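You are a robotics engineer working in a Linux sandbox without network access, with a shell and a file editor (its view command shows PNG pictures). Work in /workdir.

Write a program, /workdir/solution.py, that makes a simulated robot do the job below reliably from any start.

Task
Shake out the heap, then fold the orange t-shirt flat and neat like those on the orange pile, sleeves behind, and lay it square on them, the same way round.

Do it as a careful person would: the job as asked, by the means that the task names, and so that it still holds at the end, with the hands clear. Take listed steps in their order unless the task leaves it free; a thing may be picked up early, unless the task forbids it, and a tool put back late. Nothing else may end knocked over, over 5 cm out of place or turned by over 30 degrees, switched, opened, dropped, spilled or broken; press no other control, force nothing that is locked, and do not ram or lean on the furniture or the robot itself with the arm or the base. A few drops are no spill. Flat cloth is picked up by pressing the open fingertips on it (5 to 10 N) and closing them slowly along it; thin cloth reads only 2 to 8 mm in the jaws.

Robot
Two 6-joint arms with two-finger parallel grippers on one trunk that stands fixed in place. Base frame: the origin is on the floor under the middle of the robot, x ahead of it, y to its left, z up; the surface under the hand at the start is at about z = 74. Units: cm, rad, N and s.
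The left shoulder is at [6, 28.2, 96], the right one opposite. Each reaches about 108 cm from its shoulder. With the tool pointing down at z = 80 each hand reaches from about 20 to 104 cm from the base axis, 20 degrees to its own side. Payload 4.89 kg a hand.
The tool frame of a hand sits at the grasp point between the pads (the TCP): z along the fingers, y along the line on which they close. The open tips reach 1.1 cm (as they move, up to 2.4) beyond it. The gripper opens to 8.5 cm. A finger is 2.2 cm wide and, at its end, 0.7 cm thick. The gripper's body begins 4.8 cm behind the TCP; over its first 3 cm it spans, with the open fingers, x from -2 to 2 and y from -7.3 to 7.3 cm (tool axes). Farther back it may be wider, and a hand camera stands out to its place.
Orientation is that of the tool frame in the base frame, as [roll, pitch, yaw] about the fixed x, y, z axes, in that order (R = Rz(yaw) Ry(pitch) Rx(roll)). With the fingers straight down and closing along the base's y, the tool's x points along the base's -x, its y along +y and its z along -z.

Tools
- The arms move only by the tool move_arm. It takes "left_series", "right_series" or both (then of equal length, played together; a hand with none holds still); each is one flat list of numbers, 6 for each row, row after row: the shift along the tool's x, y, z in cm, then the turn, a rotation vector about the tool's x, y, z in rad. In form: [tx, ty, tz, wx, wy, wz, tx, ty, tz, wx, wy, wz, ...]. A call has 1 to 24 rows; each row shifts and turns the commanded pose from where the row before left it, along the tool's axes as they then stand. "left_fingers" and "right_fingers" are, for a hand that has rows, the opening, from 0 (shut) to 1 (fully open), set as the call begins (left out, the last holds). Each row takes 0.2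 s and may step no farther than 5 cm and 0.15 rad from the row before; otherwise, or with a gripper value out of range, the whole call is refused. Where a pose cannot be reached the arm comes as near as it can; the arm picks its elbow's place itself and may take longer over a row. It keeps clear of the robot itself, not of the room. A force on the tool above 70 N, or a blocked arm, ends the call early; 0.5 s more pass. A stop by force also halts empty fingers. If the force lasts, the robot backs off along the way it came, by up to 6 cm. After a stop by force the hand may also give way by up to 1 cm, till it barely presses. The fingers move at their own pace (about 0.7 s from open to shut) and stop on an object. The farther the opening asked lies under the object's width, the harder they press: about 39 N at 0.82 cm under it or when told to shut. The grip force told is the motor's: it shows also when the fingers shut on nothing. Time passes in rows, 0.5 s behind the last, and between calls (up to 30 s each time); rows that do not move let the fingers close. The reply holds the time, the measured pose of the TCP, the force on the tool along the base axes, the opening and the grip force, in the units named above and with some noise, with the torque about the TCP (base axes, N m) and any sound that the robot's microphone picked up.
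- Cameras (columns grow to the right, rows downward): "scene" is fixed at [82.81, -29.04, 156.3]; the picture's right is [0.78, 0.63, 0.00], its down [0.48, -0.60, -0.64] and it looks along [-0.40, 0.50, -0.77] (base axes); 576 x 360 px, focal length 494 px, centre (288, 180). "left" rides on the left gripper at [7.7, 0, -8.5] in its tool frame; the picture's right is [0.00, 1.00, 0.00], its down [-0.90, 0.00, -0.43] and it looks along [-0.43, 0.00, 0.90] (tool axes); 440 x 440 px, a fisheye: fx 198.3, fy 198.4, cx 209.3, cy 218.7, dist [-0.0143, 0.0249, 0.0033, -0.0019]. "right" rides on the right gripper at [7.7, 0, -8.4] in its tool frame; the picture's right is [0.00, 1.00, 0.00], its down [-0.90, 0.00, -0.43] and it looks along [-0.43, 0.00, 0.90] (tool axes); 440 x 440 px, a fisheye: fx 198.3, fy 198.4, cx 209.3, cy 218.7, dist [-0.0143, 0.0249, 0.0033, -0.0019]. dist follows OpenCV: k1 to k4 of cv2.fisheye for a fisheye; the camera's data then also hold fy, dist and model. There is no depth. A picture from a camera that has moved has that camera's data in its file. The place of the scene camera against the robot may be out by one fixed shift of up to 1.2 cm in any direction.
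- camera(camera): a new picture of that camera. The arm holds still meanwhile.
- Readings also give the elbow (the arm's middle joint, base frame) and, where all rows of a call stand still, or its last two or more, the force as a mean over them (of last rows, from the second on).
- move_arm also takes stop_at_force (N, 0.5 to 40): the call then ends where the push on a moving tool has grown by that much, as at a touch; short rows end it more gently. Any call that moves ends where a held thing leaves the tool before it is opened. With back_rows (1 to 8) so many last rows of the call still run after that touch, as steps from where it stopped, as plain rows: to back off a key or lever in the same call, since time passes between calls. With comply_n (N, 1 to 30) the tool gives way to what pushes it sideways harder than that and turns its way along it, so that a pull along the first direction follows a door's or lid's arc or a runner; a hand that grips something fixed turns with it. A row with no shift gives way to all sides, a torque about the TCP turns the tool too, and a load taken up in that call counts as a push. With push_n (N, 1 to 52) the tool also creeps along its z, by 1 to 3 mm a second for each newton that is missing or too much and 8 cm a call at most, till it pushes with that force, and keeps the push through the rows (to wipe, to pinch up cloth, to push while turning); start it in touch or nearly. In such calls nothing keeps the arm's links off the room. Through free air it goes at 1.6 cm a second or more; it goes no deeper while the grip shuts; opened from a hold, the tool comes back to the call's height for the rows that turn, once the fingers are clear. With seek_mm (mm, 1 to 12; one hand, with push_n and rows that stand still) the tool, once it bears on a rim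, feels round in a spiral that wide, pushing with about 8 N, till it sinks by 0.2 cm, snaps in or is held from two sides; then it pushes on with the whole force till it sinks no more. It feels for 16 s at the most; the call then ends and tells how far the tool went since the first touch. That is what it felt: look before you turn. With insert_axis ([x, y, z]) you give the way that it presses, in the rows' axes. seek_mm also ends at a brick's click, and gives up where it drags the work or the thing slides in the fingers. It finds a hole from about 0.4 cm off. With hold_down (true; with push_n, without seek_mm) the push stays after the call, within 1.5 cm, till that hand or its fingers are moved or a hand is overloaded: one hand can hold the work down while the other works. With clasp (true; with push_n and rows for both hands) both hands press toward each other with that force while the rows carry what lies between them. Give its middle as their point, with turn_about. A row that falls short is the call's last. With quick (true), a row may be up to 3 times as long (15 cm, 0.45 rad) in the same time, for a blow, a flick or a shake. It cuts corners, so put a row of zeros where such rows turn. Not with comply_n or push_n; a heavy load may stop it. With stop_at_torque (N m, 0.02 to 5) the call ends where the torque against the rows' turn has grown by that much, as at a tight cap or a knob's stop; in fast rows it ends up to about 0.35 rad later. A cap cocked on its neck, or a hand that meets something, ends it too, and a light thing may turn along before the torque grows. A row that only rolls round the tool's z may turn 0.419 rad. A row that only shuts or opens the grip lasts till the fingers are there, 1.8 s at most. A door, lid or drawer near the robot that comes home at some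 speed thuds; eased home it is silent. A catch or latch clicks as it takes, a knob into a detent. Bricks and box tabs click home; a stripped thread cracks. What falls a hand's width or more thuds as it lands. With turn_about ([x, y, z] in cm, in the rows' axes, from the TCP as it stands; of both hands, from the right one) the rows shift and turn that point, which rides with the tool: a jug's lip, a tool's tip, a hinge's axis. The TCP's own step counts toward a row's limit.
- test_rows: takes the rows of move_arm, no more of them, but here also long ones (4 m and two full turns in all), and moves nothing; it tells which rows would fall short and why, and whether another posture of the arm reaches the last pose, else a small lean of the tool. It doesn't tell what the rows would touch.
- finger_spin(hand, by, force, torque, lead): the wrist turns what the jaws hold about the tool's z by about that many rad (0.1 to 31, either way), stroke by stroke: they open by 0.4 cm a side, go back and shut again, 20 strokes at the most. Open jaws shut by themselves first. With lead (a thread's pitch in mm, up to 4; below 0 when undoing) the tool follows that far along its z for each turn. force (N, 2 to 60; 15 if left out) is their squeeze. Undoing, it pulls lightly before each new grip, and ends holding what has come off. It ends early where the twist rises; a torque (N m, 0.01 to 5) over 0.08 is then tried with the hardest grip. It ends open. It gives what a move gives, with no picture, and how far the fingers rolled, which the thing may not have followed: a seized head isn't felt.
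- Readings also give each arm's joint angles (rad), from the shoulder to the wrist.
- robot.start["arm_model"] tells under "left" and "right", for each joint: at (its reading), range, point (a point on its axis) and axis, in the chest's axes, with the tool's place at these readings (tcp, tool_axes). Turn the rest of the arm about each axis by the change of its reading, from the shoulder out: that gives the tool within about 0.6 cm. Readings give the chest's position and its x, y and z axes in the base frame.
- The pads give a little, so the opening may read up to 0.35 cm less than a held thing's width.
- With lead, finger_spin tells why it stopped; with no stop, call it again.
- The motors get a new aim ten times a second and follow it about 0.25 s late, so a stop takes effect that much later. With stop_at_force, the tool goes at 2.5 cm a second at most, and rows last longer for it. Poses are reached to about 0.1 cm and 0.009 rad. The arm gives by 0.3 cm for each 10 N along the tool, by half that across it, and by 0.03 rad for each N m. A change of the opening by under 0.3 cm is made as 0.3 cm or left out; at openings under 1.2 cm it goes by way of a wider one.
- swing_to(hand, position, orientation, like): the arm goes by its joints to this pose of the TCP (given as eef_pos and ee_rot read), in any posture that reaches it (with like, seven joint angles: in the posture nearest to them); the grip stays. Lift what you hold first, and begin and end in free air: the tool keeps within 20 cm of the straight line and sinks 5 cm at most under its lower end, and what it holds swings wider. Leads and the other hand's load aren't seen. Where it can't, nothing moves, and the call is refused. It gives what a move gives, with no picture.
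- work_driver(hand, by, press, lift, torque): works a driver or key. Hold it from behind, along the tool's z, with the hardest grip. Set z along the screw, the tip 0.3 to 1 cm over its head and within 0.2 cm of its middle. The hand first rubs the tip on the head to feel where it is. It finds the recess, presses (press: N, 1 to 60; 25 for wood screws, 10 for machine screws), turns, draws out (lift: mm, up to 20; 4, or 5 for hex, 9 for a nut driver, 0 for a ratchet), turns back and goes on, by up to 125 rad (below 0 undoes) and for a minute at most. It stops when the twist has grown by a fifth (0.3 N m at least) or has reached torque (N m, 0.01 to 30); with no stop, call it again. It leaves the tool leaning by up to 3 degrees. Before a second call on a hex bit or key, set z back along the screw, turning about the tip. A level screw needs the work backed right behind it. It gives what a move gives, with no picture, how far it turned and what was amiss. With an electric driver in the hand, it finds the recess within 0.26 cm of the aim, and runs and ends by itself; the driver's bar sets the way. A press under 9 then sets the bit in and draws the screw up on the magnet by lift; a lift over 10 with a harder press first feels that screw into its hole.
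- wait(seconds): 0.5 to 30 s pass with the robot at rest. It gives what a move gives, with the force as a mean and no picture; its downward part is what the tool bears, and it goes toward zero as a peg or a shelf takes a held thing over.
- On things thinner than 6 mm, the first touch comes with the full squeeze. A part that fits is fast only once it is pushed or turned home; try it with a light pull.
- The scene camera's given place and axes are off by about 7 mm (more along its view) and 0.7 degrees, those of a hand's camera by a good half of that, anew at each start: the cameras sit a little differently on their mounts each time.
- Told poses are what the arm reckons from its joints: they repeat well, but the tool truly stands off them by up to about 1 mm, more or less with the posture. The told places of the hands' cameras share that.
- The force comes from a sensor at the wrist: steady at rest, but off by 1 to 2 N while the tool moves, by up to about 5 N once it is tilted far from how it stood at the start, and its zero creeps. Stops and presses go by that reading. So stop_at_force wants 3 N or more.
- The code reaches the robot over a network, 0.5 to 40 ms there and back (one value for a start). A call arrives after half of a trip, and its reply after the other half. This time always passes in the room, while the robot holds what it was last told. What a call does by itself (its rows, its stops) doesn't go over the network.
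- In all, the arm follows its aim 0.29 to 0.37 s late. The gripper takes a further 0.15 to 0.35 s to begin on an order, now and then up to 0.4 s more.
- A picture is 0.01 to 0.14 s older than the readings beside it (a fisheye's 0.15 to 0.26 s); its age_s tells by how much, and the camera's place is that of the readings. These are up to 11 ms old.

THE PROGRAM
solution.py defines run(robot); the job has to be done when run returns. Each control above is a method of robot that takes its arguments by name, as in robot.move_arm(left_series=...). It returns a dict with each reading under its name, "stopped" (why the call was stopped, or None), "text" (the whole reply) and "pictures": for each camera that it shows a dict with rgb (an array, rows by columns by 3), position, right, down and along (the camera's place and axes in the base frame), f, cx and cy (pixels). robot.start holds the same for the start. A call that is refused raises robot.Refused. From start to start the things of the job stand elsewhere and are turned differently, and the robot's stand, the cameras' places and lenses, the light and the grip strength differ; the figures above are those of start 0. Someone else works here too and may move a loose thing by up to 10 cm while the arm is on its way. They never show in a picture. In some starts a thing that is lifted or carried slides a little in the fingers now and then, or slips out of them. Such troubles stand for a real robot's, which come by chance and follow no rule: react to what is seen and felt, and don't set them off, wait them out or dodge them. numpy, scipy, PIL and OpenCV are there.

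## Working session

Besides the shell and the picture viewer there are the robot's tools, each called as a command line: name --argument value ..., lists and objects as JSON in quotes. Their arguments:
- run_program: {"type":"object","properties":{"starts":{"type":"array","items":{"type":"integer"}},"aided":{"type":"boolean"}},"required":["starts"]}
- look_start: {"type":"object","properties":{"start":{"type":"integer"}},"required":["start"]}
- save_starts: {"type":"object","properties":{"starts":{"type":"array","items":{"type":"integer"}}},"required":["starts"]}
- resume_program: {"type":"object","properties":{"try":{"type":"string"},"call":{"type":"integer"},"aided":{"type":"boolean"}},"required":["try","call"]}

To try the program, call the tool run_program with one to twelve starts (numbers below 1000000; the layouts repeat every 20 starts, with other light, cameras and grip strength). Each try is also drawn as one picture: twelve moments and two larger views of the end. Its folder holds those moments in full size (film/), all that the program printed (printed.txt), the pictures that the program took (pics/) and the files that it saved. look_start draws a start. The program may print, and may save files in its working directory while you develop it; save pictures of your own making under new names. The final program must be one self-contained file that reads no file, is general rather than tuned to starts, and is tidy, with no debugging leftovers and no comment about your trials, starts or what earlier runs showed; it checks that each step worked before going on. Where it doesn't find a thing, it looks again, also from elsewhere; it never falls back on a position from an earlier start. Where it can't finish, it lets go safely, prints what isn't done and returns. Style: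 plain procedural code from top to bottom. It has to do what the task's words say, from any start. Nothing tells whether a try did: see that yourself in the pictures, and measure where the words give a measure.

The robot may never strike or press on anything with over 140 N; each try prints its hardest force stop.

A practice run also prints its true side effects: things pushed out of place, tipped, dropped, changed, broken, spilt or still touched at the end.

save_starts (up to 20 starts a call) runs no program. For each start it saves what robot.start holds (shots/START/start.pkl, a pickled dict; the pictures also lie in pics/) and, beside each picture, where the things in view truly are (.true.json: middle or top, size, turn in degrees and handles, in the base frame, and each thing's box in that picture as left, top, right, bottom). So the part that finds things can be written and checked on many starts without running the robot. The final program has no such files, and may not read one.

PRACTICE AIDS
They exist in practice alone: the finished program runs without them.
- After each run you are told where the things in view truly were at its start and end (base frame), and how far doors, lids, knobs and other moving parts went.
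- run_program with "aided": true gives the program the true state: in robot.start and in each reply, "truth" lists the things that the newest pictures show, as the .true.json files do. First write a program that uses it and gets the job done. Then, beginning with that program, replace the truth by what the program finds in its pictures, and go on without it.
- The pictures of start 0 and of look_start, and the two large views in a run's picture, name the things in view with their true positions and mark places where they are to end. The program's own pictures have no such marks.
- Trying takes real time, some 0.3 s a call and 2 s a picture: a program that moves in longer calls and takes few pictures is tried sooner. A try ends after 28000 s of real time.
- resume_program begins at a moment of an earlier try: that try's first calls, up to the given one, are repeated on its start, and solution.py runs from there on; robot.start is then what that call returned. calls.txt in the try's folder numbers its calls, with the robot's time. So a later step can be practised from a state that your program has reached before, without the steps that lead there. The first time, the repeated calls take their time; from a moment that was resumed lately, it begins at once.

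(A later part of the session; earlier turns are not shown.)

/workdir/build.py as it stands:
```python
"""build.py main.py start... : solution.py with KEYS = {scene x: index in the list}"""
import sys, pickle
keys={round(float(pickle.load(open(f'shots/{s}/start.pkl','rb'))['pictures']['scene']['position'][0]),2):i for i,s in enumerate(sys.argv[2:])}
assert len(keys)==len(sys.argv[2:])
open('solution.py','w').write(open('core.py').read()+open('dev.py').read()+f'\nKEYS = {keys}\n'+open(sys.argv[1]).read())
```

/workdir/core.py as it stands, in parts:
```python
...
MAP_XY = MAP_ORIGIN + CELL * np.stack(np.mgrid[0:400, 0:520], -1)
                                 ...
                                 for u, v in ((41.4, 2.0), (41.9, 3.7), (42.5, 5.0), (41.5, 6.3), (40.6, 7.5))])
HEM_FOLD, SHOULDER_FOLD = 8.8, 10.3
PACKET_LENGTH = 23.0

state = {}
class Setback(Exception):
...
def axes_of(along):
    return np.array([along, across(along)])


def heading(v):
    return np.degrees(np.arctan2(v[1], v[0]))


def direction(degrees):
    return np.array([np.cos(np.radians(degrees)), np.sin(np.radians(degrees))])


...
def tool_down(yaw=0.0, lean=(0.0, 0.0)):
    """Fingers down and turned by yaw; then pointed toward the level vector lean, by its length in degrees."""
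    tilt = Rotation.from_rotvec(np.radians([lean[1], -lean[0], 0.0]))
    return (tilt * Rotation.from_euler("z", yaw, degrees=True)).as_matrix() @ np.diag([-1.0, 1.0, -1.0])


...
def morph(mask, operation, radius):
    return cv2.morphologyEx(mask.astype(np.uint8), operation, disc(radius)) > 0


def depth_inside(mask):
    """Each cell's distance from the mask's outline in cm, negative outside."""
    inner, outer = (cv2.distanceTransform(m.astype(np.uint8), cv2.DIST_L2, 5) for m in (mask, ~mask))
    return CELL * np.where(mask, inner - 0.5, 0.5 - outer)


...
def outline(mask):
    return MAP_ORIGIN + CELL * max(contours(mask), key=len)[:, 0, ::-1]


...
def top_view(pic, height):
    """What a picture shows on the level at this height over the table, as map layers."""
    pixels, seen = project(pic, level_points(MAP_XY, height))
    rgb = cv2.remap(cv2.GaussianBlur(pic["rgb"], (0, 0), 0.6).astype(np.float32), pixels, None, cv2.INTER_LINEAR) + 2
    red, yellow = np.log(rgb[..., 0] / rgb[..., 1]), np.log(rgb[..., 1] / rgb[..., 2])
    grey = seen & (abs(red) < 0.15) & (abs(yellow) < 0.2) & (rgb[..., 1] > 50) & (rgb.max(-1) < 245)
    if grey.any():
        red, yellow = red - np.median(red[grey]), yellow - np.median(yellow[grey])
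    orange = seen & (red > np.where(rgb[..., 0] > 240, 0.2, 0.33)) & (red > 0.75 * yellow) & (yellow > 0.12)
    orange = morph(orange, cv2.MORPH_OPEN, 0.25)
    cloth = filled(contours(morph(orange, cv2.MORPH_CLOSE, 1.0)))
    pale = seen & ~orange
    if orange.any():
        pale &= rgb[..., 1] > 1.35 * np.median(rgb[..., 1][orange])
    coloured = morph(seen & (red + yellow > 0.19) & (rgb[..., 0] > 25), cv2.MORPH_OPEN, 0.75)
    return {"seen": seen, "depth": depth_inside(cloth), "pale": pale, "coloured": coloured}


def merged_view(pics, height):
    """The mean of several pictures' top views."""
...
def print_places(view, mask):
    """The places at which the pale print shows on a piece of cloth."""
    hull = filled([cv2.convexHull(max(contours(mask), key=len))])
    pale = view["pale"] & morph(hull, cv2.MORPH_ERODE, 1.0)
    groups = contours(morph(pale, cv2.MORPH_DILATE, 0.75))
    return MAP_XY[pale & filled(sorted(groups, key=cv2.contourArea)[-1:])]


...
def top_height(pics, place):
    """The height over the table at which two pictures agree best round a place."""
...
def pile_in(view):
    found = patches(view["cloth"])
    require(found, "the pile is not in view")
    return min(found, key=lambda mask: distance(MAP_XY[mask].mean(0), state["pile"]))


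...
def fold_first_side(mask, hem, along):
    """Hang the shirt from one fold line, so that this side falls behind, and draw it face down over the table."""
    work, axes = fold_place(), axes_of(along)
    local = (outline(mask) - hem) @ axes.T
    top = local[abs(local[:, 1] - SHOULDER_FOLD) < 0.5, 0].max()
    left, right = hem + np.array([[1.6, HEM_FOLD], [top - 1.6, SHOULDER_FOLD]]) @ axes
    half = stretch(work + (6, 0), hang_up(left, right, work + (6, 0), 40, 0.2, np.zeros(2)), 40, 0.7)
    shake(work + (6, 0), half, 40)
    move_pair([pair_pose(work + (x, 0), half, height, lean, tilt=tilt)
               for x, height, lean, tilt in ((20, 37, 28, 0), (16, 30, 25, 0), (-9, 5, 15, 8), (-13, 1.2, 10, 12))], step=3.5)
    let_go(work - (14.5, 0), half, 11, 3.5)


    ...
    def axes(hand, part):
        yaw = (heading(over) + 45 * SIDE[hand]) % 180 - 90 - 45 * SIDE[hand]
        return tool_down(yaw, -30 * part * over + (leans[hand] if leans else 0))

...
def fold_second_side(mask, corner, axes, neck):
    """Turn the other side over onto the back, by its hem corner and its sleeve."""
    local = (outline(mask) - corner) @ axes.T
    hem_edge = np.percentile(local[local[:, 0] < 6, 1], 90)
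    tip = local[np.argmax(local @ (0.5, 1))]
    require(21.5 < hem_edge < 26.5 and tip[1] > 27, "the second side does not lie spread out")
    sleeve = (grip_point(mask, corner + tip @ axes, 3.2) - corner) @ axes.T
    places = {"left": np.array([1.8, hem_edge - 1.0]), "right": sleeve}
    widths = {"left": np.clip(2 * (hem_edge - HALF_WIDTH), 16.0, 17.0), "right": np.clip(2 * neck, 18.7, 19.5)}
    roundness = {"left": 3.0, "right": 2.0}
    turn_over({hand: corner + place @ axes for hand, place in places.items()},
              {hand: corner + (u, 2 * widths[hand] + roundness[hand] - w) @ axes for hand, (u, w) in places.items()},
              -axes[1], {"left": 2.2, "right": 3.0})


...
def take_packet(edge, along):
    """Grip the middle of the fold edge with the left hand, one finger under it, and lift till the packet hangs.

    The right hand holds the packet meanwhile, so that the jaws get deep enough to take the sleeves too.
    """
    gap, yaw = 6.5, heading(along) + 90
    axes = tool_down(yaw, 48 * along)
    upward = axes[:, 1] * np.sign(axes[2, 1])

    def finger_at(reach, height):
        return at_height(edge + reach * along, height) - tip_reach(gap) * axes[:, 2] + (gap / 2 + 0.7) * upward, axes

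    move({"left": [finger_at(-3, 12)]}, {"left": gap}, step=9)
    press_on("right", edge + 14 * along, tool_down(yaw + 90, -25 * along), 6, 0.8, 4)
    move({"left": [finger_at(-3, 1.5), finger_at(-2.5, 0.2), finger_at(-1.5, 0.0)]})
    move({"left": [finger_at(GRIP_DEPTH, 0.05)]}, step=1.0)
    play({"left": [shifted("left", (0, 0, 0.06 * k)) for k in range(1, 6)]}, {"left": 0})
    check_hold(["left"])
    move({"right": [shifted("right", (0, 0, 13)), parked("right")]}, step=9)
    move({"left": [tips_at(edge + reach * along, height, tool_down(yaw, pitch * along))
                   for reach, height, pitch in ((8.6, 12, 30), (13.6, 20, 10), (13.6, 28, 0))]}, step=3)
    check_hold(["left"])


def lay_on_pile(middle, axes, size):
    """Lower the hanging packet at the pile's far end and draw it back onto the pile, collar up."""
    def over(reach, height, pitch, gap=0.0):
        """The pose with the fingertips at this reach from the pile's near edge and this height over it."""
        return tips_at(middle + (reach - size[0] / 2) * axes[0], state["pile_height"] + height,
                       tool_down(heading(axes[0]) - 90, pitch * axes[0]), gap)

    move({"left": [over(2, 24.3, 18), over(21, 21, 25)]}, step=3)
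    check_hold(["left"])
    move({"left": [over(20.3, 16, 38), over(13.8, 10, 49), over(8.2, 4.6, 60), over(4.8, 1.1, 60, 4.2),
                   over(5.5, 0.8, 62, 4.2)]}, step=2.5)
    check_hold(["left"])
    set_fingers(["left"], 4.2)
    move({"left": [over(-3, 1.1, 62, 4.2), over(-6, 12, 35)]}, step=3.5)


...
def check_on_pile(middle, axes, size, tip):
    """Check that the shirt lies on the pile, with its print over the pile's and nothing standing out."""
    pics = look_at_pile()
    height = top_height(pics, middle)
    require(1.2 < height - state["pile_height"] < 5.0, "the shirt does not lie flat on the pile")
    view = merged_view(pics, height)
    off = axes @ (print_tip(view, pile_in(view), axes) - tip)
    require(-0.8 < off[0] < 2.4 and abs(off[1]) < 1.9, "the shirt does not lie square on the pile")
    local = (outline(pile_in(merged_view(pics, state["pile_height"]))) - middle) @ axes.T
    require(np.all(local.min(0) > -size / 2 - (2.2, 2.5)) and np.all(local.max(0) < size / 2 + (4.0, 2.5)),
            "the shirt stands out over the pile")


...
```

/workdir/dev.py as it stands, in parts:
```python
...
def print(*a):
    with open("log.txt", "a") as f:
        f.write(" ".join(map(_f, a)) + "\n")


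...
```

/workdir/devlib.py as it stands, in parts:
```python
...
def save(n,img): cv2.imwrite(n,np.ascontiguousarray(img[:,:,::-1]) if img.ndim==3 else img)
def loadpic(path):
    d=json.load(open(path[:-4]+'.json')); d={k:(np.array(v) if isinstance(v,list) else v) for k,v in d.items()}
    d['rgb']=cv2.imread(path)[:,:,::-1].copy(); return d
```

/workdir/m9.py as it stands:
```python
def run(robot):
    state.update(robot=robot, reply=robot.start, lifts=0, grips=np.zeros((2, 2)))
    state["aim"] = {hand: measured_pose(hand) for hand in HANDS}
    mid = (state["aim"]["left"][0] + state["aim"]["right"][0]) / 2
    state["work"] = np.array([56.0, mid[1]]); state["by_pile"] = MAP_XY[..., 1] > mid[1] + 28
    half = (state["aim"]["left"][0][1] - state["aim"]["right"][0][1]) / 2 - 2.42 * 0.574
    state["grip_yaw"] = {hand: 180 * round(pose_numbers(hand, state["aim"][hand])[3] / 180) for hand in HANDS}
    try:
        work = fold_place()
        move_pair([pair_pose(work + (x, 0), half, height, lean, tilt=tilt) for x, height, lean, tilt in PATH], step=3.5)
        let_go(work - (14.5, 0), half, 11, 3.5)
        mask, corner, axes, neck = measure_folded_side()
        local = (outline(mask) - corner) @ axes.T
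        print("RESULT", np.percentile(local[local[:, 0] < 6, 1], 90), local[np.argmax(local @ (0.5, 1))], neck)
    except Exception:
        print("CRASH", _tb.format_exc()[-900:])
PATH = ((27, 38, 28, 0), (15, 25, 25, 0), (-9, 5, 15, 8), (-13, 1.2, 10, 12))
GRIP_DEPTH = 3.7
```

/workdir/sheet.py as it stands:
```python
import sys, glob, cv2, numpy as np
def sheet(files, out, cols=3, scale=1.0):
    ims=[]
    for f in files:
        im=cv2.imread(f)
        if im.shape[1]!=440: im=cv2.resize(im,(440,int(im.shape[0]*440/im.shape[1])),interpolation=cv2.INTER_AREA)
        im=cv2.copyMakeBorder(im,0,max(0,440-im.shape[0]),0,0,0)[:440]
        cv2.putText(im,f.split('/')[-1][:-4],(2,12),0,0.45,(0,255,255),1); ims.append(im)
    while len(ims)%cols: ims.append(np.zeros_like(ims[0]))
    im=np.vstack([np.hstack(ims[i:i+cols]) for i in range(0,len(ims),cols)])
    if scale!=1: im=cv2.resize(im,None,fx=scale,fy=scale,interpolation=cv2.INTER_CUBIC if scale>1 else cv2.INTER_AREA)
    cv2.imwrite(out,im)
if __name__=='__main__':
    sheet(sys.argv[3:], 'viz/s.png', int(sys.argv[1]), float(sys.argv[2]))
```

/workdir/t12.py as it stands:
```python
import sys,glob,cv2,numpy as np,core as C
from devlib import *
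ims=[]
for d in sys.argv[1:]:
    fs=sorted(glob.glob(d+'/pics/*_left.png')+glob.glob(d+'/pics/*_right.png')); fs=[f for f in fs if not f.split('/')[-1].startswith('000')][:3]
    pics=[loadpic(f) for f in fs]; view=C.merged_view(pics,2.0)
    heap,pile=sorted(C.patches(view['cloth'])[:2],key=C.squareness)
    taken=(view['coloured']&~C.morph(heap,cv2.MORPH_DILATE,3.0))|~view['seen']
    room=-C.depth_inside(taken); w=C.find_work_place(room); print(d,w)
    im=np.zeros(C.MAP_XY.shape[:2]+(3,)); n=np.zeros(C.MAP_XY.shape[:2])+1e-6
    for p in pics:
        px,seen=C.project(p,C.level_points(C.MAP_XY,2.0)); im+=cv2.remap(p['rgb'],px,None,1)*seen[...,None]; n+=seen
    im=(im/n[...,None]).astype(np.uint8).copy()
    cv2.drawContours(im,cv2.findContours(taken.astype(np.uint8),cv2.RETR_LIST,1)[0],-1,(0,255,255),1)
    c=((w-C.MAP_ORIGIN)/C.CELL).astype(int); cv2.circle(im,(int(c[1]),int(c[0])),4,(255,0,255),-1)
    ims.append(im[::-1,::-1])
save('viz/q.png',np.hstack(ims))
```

resume_program --try "032_start49" --call 49 --aided true

```text
start 49: the program ran to its end; ended at 103 s after 8 calls; force stops 0; side effects: none; picture: runs/033_start49/film.png
truly, at the start (base frame, cm): orange t-shirt middle [64.8, 1.5, 77.6], its own corners (two of the hem, then the upper outer ends) [[58.8, 1.3, 74.4], [64.5, 1.9, 74.3], [68.2, -7.8, 74.3], [60.5, 8.6, 74.3]], the middle of its top edge [73.2, 0.1, 74.4], 19% lying open; clamp board middle [68.5, -33.5, 76.9], turned -90.0 degrees; blue clamp bar middle [84.7, -33.5, 74.7], turned -90.0 degrees; black knob nut middle [73.0, -52.7, 74.8], turned 90.0 degrees; round blue block middle [65.0, -53.5, 74.8], turned 90.0 degrees; black knob nut middle [79.5, -52.7, 74.8], turned 90.0 degrees; shallow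 wooden tray middle [99.4, -36.3, 76.2], turned -92.0 degrees; yellow napkin middle [67.4, 45.8, 76.1], its own corners [[63.3, 51.2, 74.0], [59.5, 39.9, 75.0], [65.0, 38.0, 74.1], [79.3, 56.1, 74.1]], 26% lying open
truly, at the end (base frame, cm): orange t-shirt middle [49.5, 4.0, 74.7], its own corners (two of the hem, then the upper outer ends) [[42.6, 21.5, 74.2], [50.4, 25.0, 74.2], [72.2, -2.0, 74.5], [53.2, -7.0, 75.5]], the middle of its top edge [50.0, -14.2, 74.2], 64% lying open; yellow napkin middle [67.4, 45.8, 76.1], its own corners [[63.3, 51.2, 74.0], [59.5, 39.9, 75.0], [65.0, 38.0, 74.1], [79.3, 56.1, 74.1]], 26% lying open
```

resume_program --try "032_start41" --call 47 --aided true

```text
start 41: the program ran to its end; ended at 97 s after 8 calls; force stops 0; side effects: none; picture: runs/034_start41/film.png
truly, at the start (base frame, cm): orange t-shirt middle [59.8, -8.5, 77.6], its own corners (two of the hem, then the upper outer ends) [[53.8, -8.7, 74.4], [59.5, -8.1, 74.3], [63.3, -17.8, 74.3], [55.5, -1.4, 74.3]], the middle of its top edge [68.2, -9.9, 74.4], 19% lying open; clamp board middle [63.5, -43.5, 76.9], turned -90.0 degrees; yellow napkin middle [62.4, 35.8, 76.1], its own corners [[58.3, 41.2, 74.0], [54.5, 29.9, 75.0], [60.0, 28.0, 74.1], [74.3, 46.1, 74.1]], 26% lying open; blue clamp bar middle [79.7, -43.5, 74.7], turned -90.0 degrees; round blue block middle [60.0, -63.5, 74.8], turned 90.0 degrees; black knob nut middle [68.0, -62.7, 74.8], turned 90.0 degrees
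truly, at the end (base frame, cm): orange t-shirt middle [50.4, -2.9, 74.6], its own corners (two of the hem, then the upper outer ends) [[47.5, 17.5, 74.6], [59.6, 19.7, 74.4], [71.3, -12.7, 74.7], [51.8, -15.1, 75.6]], the middle of its top edge [48.1, -22.3, 74.2], 72% lying open; yellow napkin middle [62.4, 35.8, 76.1], its own corners [[58.3, 41.2, 74.0], [54.5, 29.9, 75.0], [60.0, 28.0, 74.1], [74.3, 46.1, 74.1]], 26% lying open
```

```bash
cd /workdir && grep -hE "RESULT|CRASH|NOTE|Setback" runs/03[34]_start*/log.txt | cut -c1-200; python3 sheet.py 2 1 $(ls runs/033_start49/pics/*right.png | tail -1) $(ls runs/034_start41/pics/*right.png | tail -1); ls -t viz | head -1
```

```text
CRASH Traceback (most recent call last):
    raise Setback(trouble)
<run_path>.Setback: the first side is not folded straight
RESULT 21.73 [31.00 32.69] 9.31
s.png
```

```bash
cd /workdir && python3 sheet.py 4 0.8 $(ls runs/033_start49/pics/*.png | tail -2) $(ls runs/034_start41/pics/*.png | tail -2); grep -E "fit_out|own" runs/033_start49/log.txt; grep "  shake t=" runs/032_start49/log.txt | sed -n 3p | cut -c1-200;  grep "stretch ->" runs/032_start49/log.txt | sed -n 3p
```

```text
fit_outline -> ([35.54 20.28 0.16], 0.48)
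fit_outline -> ([-5.09 8.15], 0.26)
  shake t=86.6 call 49 l [59.9, 29.08, 116.42] F[0.2, -3.4, 3.6] gap 0.44 r [60.04, -11.26, 116.16] F[-2.2, 2.2, -0.7] gap 0.40
stretch -> 18.71
```

View /workdir/viz/s.png

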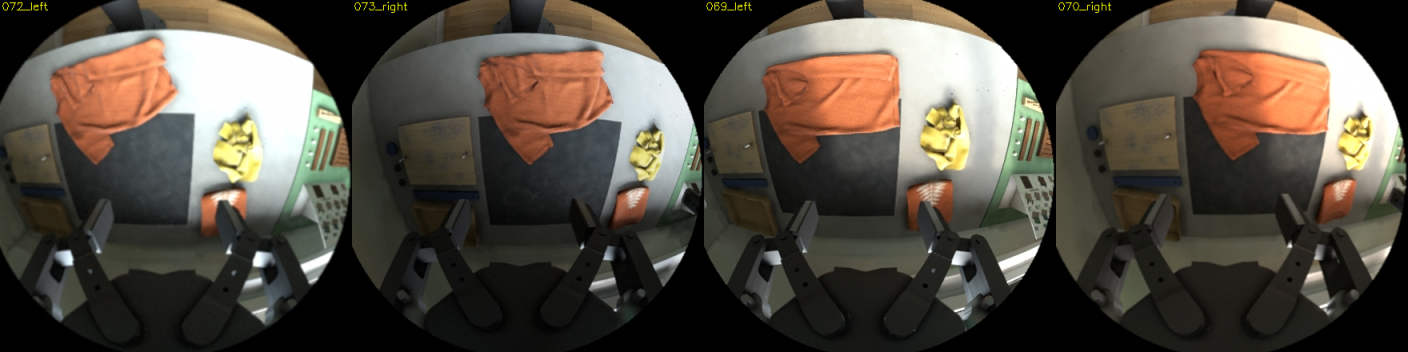

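```bash
cd /workdir && sed -i 's/180 \* round(pose_numbers(hand, state\["aim"\]\[hand\])\[3\] \/ 180)/180 * round((pose_numbers(hand, state["aim"][hand])[3] - 90) \/ 180)/' m9.py && python3 build.py m9.py 49
```

```text
(no output)
```

resume_program --try "032_start49" --call 49

```text
start 49: the program ran to its end; ended at 98 s after 7 calls; force stops 0; side effects: none; picture: runs/035_start49/film.png
truly, at the start (base frame, cm): orange t-shirt middle [64.8, 1.5, 77.6], its own corners (two of the hem, then the upper outer ends) [[58.8, 1.3, 74.4], [64.5, 1.9, 74.3], [68.2, -7.8, 74.3], [60.5, 8.6, 74.3]], the middle of its top edge [73.2, 0.1, 74.4], 19% lying open; clamp board middle [68.5, -33.5, 76.9], turned -90.0 degrees; blue clamp bar middle [84.7, -33.5, 74.7], turned -90.0 degrees; black knob nut middle [73.0, -52.7, 74.8], turned 90.0 degrees; round blue block middle [65.0, -53.5, 74.8], turned 90.0 degrees; black knob nut middle [79.5, -52.7, 74.8], turned 90.0 degrees; shallow wooden tray middle [99.4, -36.3, 76.2], turned -92.0 degrees; yellow napkin middle [67.4, 45.8, 76.1], its own corners [[63.3, 51.2, 74.0], [59.5, 39.9, 75.0], [65.0, 38.0, 74.1], [79.3, 56.1, 74.1]], 26% lying open
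truly, at the end (base frame, cm): orange t-shirt middle [50.6, 8.5, 74.6], its own corners (two of the hem, then the upper outer ends) [[47.3, 28.4, 74.6], [61.4, 32.1, 74.5], [71.9, -0.5, 74.6], [53.7, -3.8, 74.9]], the middle of its top edge [48.7, -11.5, 74.2], 73% lying open; yellow napkin middle [67.4, 45.8, 76.1], its own corners [[63.3, 51.2, 74.0], [59.5, 39.9, 75.0], [65.0, 38.0, 74.1], [79.3, 56.1, 74.1]], 26% lying open
```

resume_program --try "032_start41" --call 47

```text
start 41: the program ran to its end; ended at 92 s after 7 calls; force stops 0; side effects: none; picture: runs/036_start41/film.png
truly, at the start (base frame, cm): orange t-shirt middle [59.8, -8.5, 77.6], its own corners (two of the hem, then the upper outer ends) [[53.8, -8.7, 74.4], [59.5, -8.1, 74.3], [63.3, -17.8, 74.3], [55.5, -1.4, 74.3]], the middle of its top edge [68.2, -9.9, 74.4], 19% lying open; clamp board middle [63.5, -43.5, 76.9], turned -90.0 degrees; yellow napkin middle [62.4, 35.8, 76.1], its own corners [[58.3, 41.2, 74.0], [54.5, 29.9, 75.0], [60.0, 28.0, 74.1], [74.3, 46.1, 74.1]], 26% lying open; blue clamp bar middle [79.7, -43.5, 74.7], turned -90.0 degrees; round blue block middle [60.0, -63.5, 74.8], turned 90.0 degrees; black knob nut middle [68.0, -62.7, 74.8], turned 90.0 degrees
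truly, at the end (base frame, cm): orange t-shirt middle [50.5, -2.5, 74.6], its own corners (two of the hem, then the upper outer ends) [[47.7, 18.3, 74.6], [61.4, 20.8, 74.6], [71.1, -11.5, 74.3], [53.1, -14.8, 75.6]], the middle of its top edge [48.5, -22.4, 74.2], 71% lying open; yellow napkin middle [62.4, 35.8, 76.1], its own corners [[58.3, 41.2, 74.0], [54.5, 29.9, 75.0], [60.0, 28.0, 74.1], [74.3, 46.1, 74.1]], 26% lying open
```

```bash
cd /workdir && grep -hE "RESULT|CRASH|NOTE|Setback" runs/03[56]_start*/log.txt | cut -c1-200; python3 sheet.py 2 1 $(ls runs/035_start49/pics/*left.png | tail -1) $(ls runs/036_start41/pics/*left.png | tail -1)
```

```text
RESULT 22.30 [30.72 32.79] 9.02
RESULT 21.78 [30.41 32.49] 9.83
```

View /workdir/viz/s.png

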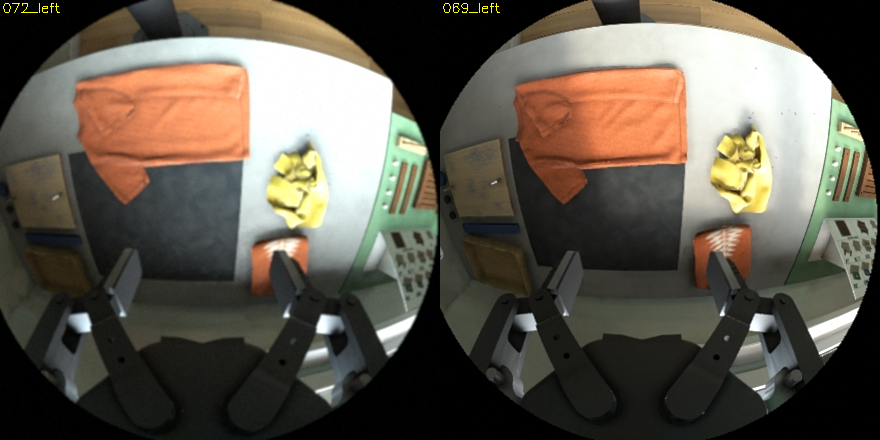

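```bash
cd /workdir && cat > t15.py <<'E'
import sys,glob,json,re,cv2,numpy as np,core as C
from devlib import *
E=[]
for d in sys.argv[1:]:
    log=open(d+'/log.txt').read()
    if 'PILE' not in log: continue
    P=[t for t in [eval(l[6:]) for l in log.split('\n') if l.startswith('TRUTH')] if t['name'].startswith('folded') and t['centre'][2]>76]
    c=np.array(P[0]['centre'][:2]); A=C.axes_of(C.direction(P[0]['yaw']+90))
    L=[loadpic(f) for f in sorted(glob.glob(d+'/pics/*_left.png'))]; L=[p for p in L if abs(p['along'][0]-0.69)<0.03 and p['position'][1]>22 and p['position'][2]<115][-4:]
    C.state['pile']=c; row=[]
    for pics in (L[:2],L[2:]):
        h=C.top_height(pics,c); v=C.merged_view(pics,h); m=C.pile_in(v); loc=(C.print_places(v,m)-c)@A.T
        top=np.percentile(loc[:,0],99.5); 
        k,b=np.polyfit(loc[:,0][loc[:,0]>top-8]-top,loc[:,1][loc[:,0]>top-8],1)
        o=(C.outline(m)-c)@A.T
        sides=[np.percentile(o[(abs(o[:,0]-u)<1.5)&(sg*o[:,1]>0),1],50) for u in (-7,0) for sg in (-1,1)]
        near=[np.median(o[(abs(o[:,1]-w)<1.5)&(o[:,0]<0),0]) for w in (-6,6)]
        row+=[top,b,np.degrees(k),np.degrees((near[0]-near[1])/12)]+(sides if pics[0] is L[2] else [])
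    E.append(row); print(d[5:8],d[-2:],' '.join('%5.1f'%x for x in row))
print('mean  ',' '.join('%5.1f'%x for x in np.mean(E,0))); print('std   ',' '.join('%5.2f'%x for x in np.std(E,0)))
E
echo "        pile: tip_u tip_v angle edge | packet: tip_u tip_v angle edge | sides at -7, 0"; python3 t15.py runs/028_start{20,25,27,29,30,33,34,38} runs/032_start*
```

```text
        pile: tip_u tip_v angle edge | packet: tip_u tip_v angle edge | sides at -7, 0
028 20  -2.2   0.2   1.2  -1.2  -0.9   0.7  -3.5   0.0  -8.7   8.8  -8.2   8.8
028 25  -1.3   0.4   0.4  -4.5  -0.7   0.0  -6.3  -0.6  -8.0   9.0  -7.9   8.5
028 27  -2.1   0.1   1.1  -1.9  -3.5   0.3  -5.3  -2.4  -9.3   8.4  -8.8   8.2
028 29  -2.3   0.1   0.2  -1.3  -3.3   1.4  -7.0  -0.1  -8.6   9.1  -8.0   9.2
028 30  -2.2   0.6   1.6  -4.1  -0.4   0.7  -7.9  -0.2  -8.1   9.0  -7.7   8.2
028 33  -1.9  -0.2   1.2  -0.2  -2.2  -1.0  -8.5  -5.4 -10.0   7.9  -9.7   7.7
028 34  -1.0   0.8   0.6  -5.1  -0.3   2.4 -10.5  21.2  -7.4  10.8  -7.6   9.8
028 38  -1.6   0.2   1.0  -0.4  -1.0   1.1  -3.7  -1.8  -9.1   9.3  -8.8   9.2
032 41  -1.7  -0.5   0.8  -0.1   0.6  -0.8  -7.5  -4.4 -10.0   8.1 -10.7   7.7
032 43  -2.5   0.7   2.3  -1.2  -0.5   1.3 -10.9   0.1  -8.0  10.3  -7.8   9.7
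032 44  -2.1  -0.0   0.4  -2.7  -1.0  -0.1  -4.7  -1.9  -9.5   8.0  -9.2   7.6
032 45  -1.9   0.1   1.8  -0.3  -0.7  -0.3  -4.5  -1.4  -8.7   8.4  -8.2   8.6
032 47  -1.2  -0.2  -0.1  -0.7  -0.1   0.5  -5.4  -2.4  -9.0   8.6  -9.3   8.0
032 50  -1.7  -0.2   0.8  -0.7  -0.6   0.3  -7.4  -5.6  -9.3   8.5  -9.6   7.5
032 52  -2.2  -0.1   0.0  -1.6  -1.8   1.1 -12.4  -5.1  -8.8   9.2  -9.0   7.9
032 53  -1.7   0.2   1.3  -0.6   0.3   0.5  -5.1  -1.2  -8.5   8.7  -8.4   8.3
032 54  -1.6   0.2  -0.5  -3.2  -0.3   1.3  -6.3  -3.4  -8.3   9.2  -8.5   8.2
032 55  -2.8   0.2   2.9  -2.2  -2.3  -0.3  -4.1  -1.7  -8.6   8.1  -8.3   7.7
032 57  -1.4   0.8   0.9  -1.7   0.9   1.9  -6.1   7.5  -7.8   9.5  -7.2   9.4
mean    -1.9   0.2   0.9  -1.8  -0.9   0.6  -6.7  -0.5  -8.7   8.9  -8.6   8.4
std     0.44  0.34  0.80  1.47  1.17  0.87  2.42  5.81  0.70  0.74  0.85  0.71
```

```bash
cd /workdir && python3 - <<'E'
s=open('core.py').read()
def rep(a,b):
    global s
    assert s.count(a)==1,(a,s.count(a))
    s=s.replace(a,b)
rep('''    coloured = morph(seen & (red + yellow > 0.19) & (rgb[..., 0] > 25), cv2.MORPH_OPEN, 0.75)''',
'''    warmth = red + yellow
    coloured = morph(seen & ((warmth > 0.19) | (warmth < -0.4)) & (rgb.max(-1) > 25), cv2.MORPH_OPEN, 0.75)''')
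rep('((20, 37, 28, 0), (16, 30, 25, 0), (-9, 5, 15, 8), (-13, 1.2, 10, 12))], step=3.5)','((27, 38, 28, 0), (15, 25, 25, 0), (-9, 5, 15, 8), (-13, 1.2, 10, 12))],\n              step=3.5)')
rep('HEM_FOLD, SHOULDER_FOLD = 8.8, 10.3\nPACKET_LENGTH = 23.0','HEM_FOLD, SHOULDER_FOLD = 9.5, 10.3\nPACKET_LENGTH = 23.4')
rep('finger_at(GRIP_DEPTH, 0.05)','finger_at(4.0, 0.05)')
rep('''over(13.8, 10, 49), over(8.2, 4.6, 60), over(4.8, 1.1, 60, 4.2),
                   over(5.5, 0.8, 62, 4.2)]''','''over(13.7, 10, 49), over(8.0, 4.6, 60), over(4.6, 1.1, 60, 4.2),
                   over(5.3, 0.8, 62, 4.2)]''')
rep('tool_down(heading(axes[0]) - 90, pitch * axes[0]), gap)','tool_down(heading(axes[0]) - 88, pitch * axes[0]), gap)')
rep('-0.8 < off[0] < 2.4','-0.4 < off[0] < 2.4')
rep('21.5 < hem_edge < 26.5','21.5 < hem_edge < 27')
open('core.py','w').write(s)
t=open('t12.py').read()
t=t.replace("room=-C.depth_inside(taken)","taken&=C.MAP_XY[...,0]<C.REACH; room=-C.depth_inside(taken)").replace("; print(d,w)","; print(d[-2:],w,end=' ')").replace("ims.append(im[::-1,::-1])","ims.append(cv2.resize(im[::-1,::-1][70:370,60:],None,fx=0.55,fy=0.55,interpolation=cv2.INTER_AREA))").replace("save('viz/q.png',np.hstack(ims))","save('viz/q.png',np.vstack([np.hstack(ims[i:i+6]) for i in range(0,len(ims),6)]))").replace("(0,255,255),1)","(0,255,255),2)")
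open('t12.py','w').write(t)
E
python3 t12.py runs/028_start* runs/032_start*
```

```text
20 [56.  8.] 24 [57.  4.] 25 [56. -1.] 27 [58.  9.] 29 [60. 10.] 30 [56.  9.] 32 [58. 13.] 33 [56.  8.] 34 [60.  0.] 35 [54. 13.] 37 [56.  9.] 38 [56. 13.] 41 [58. -2.] 43 [58. 14.] 44 [59.  4.] 45 [56. -1.] 47 [58.  8.] 49 [60.  9.] 50 [56.  8.] 52 [57. 12.] 53 [56.  9.] 54 [60. -1.] 55 [54. 13.] 57 [57.  9.] 
```

View /workdir/viz/q.png

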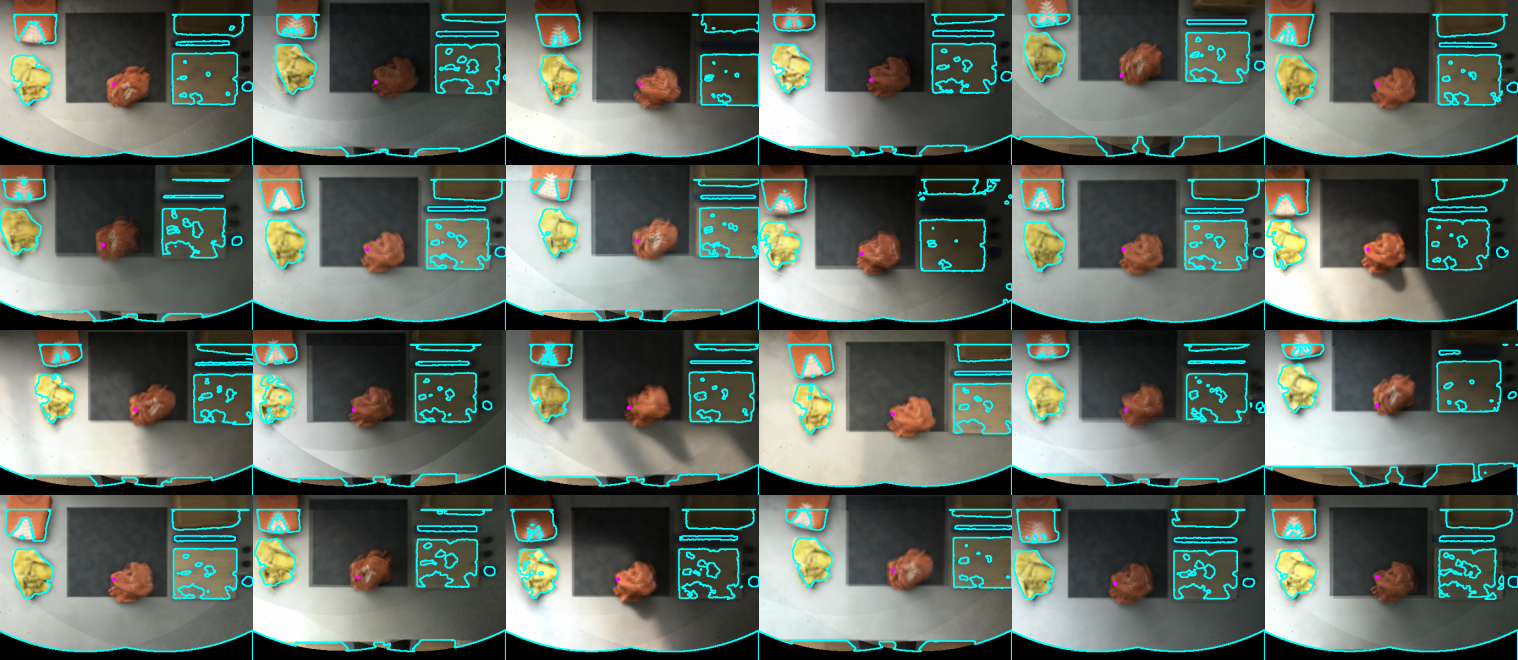

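```bash
cd /workdir && ls && wc -l core.py
```

```text
base.py
build.py
col.py
core.py
core_v1.py
core_v2.py
core_v3.py
core_v4.py
dev.py
devlib.py
e1.py
e2.py
e3.py
e4.py
e5.py
e6.py
e7.py
fin.py
kin.py
looks.pkl
m1.py
m2.py
m3.py
m4.py
m5.py
m6.py
m7.py
m8.py
m9.py
mock.py
ov.py
pics
res.py
res0.py
res1.py
res2.py
runs
sheet.py
shots
side.py
solution.py
start0
summ.py
t1.py
t10.py
t11.py
t12.py
t13.py
t14.py
t15.py
t2.py
t3.py
t4.py
t5.py
t6.py
t7.py
t8.py
t9.py
viz
zoom.py
949 core.py
```

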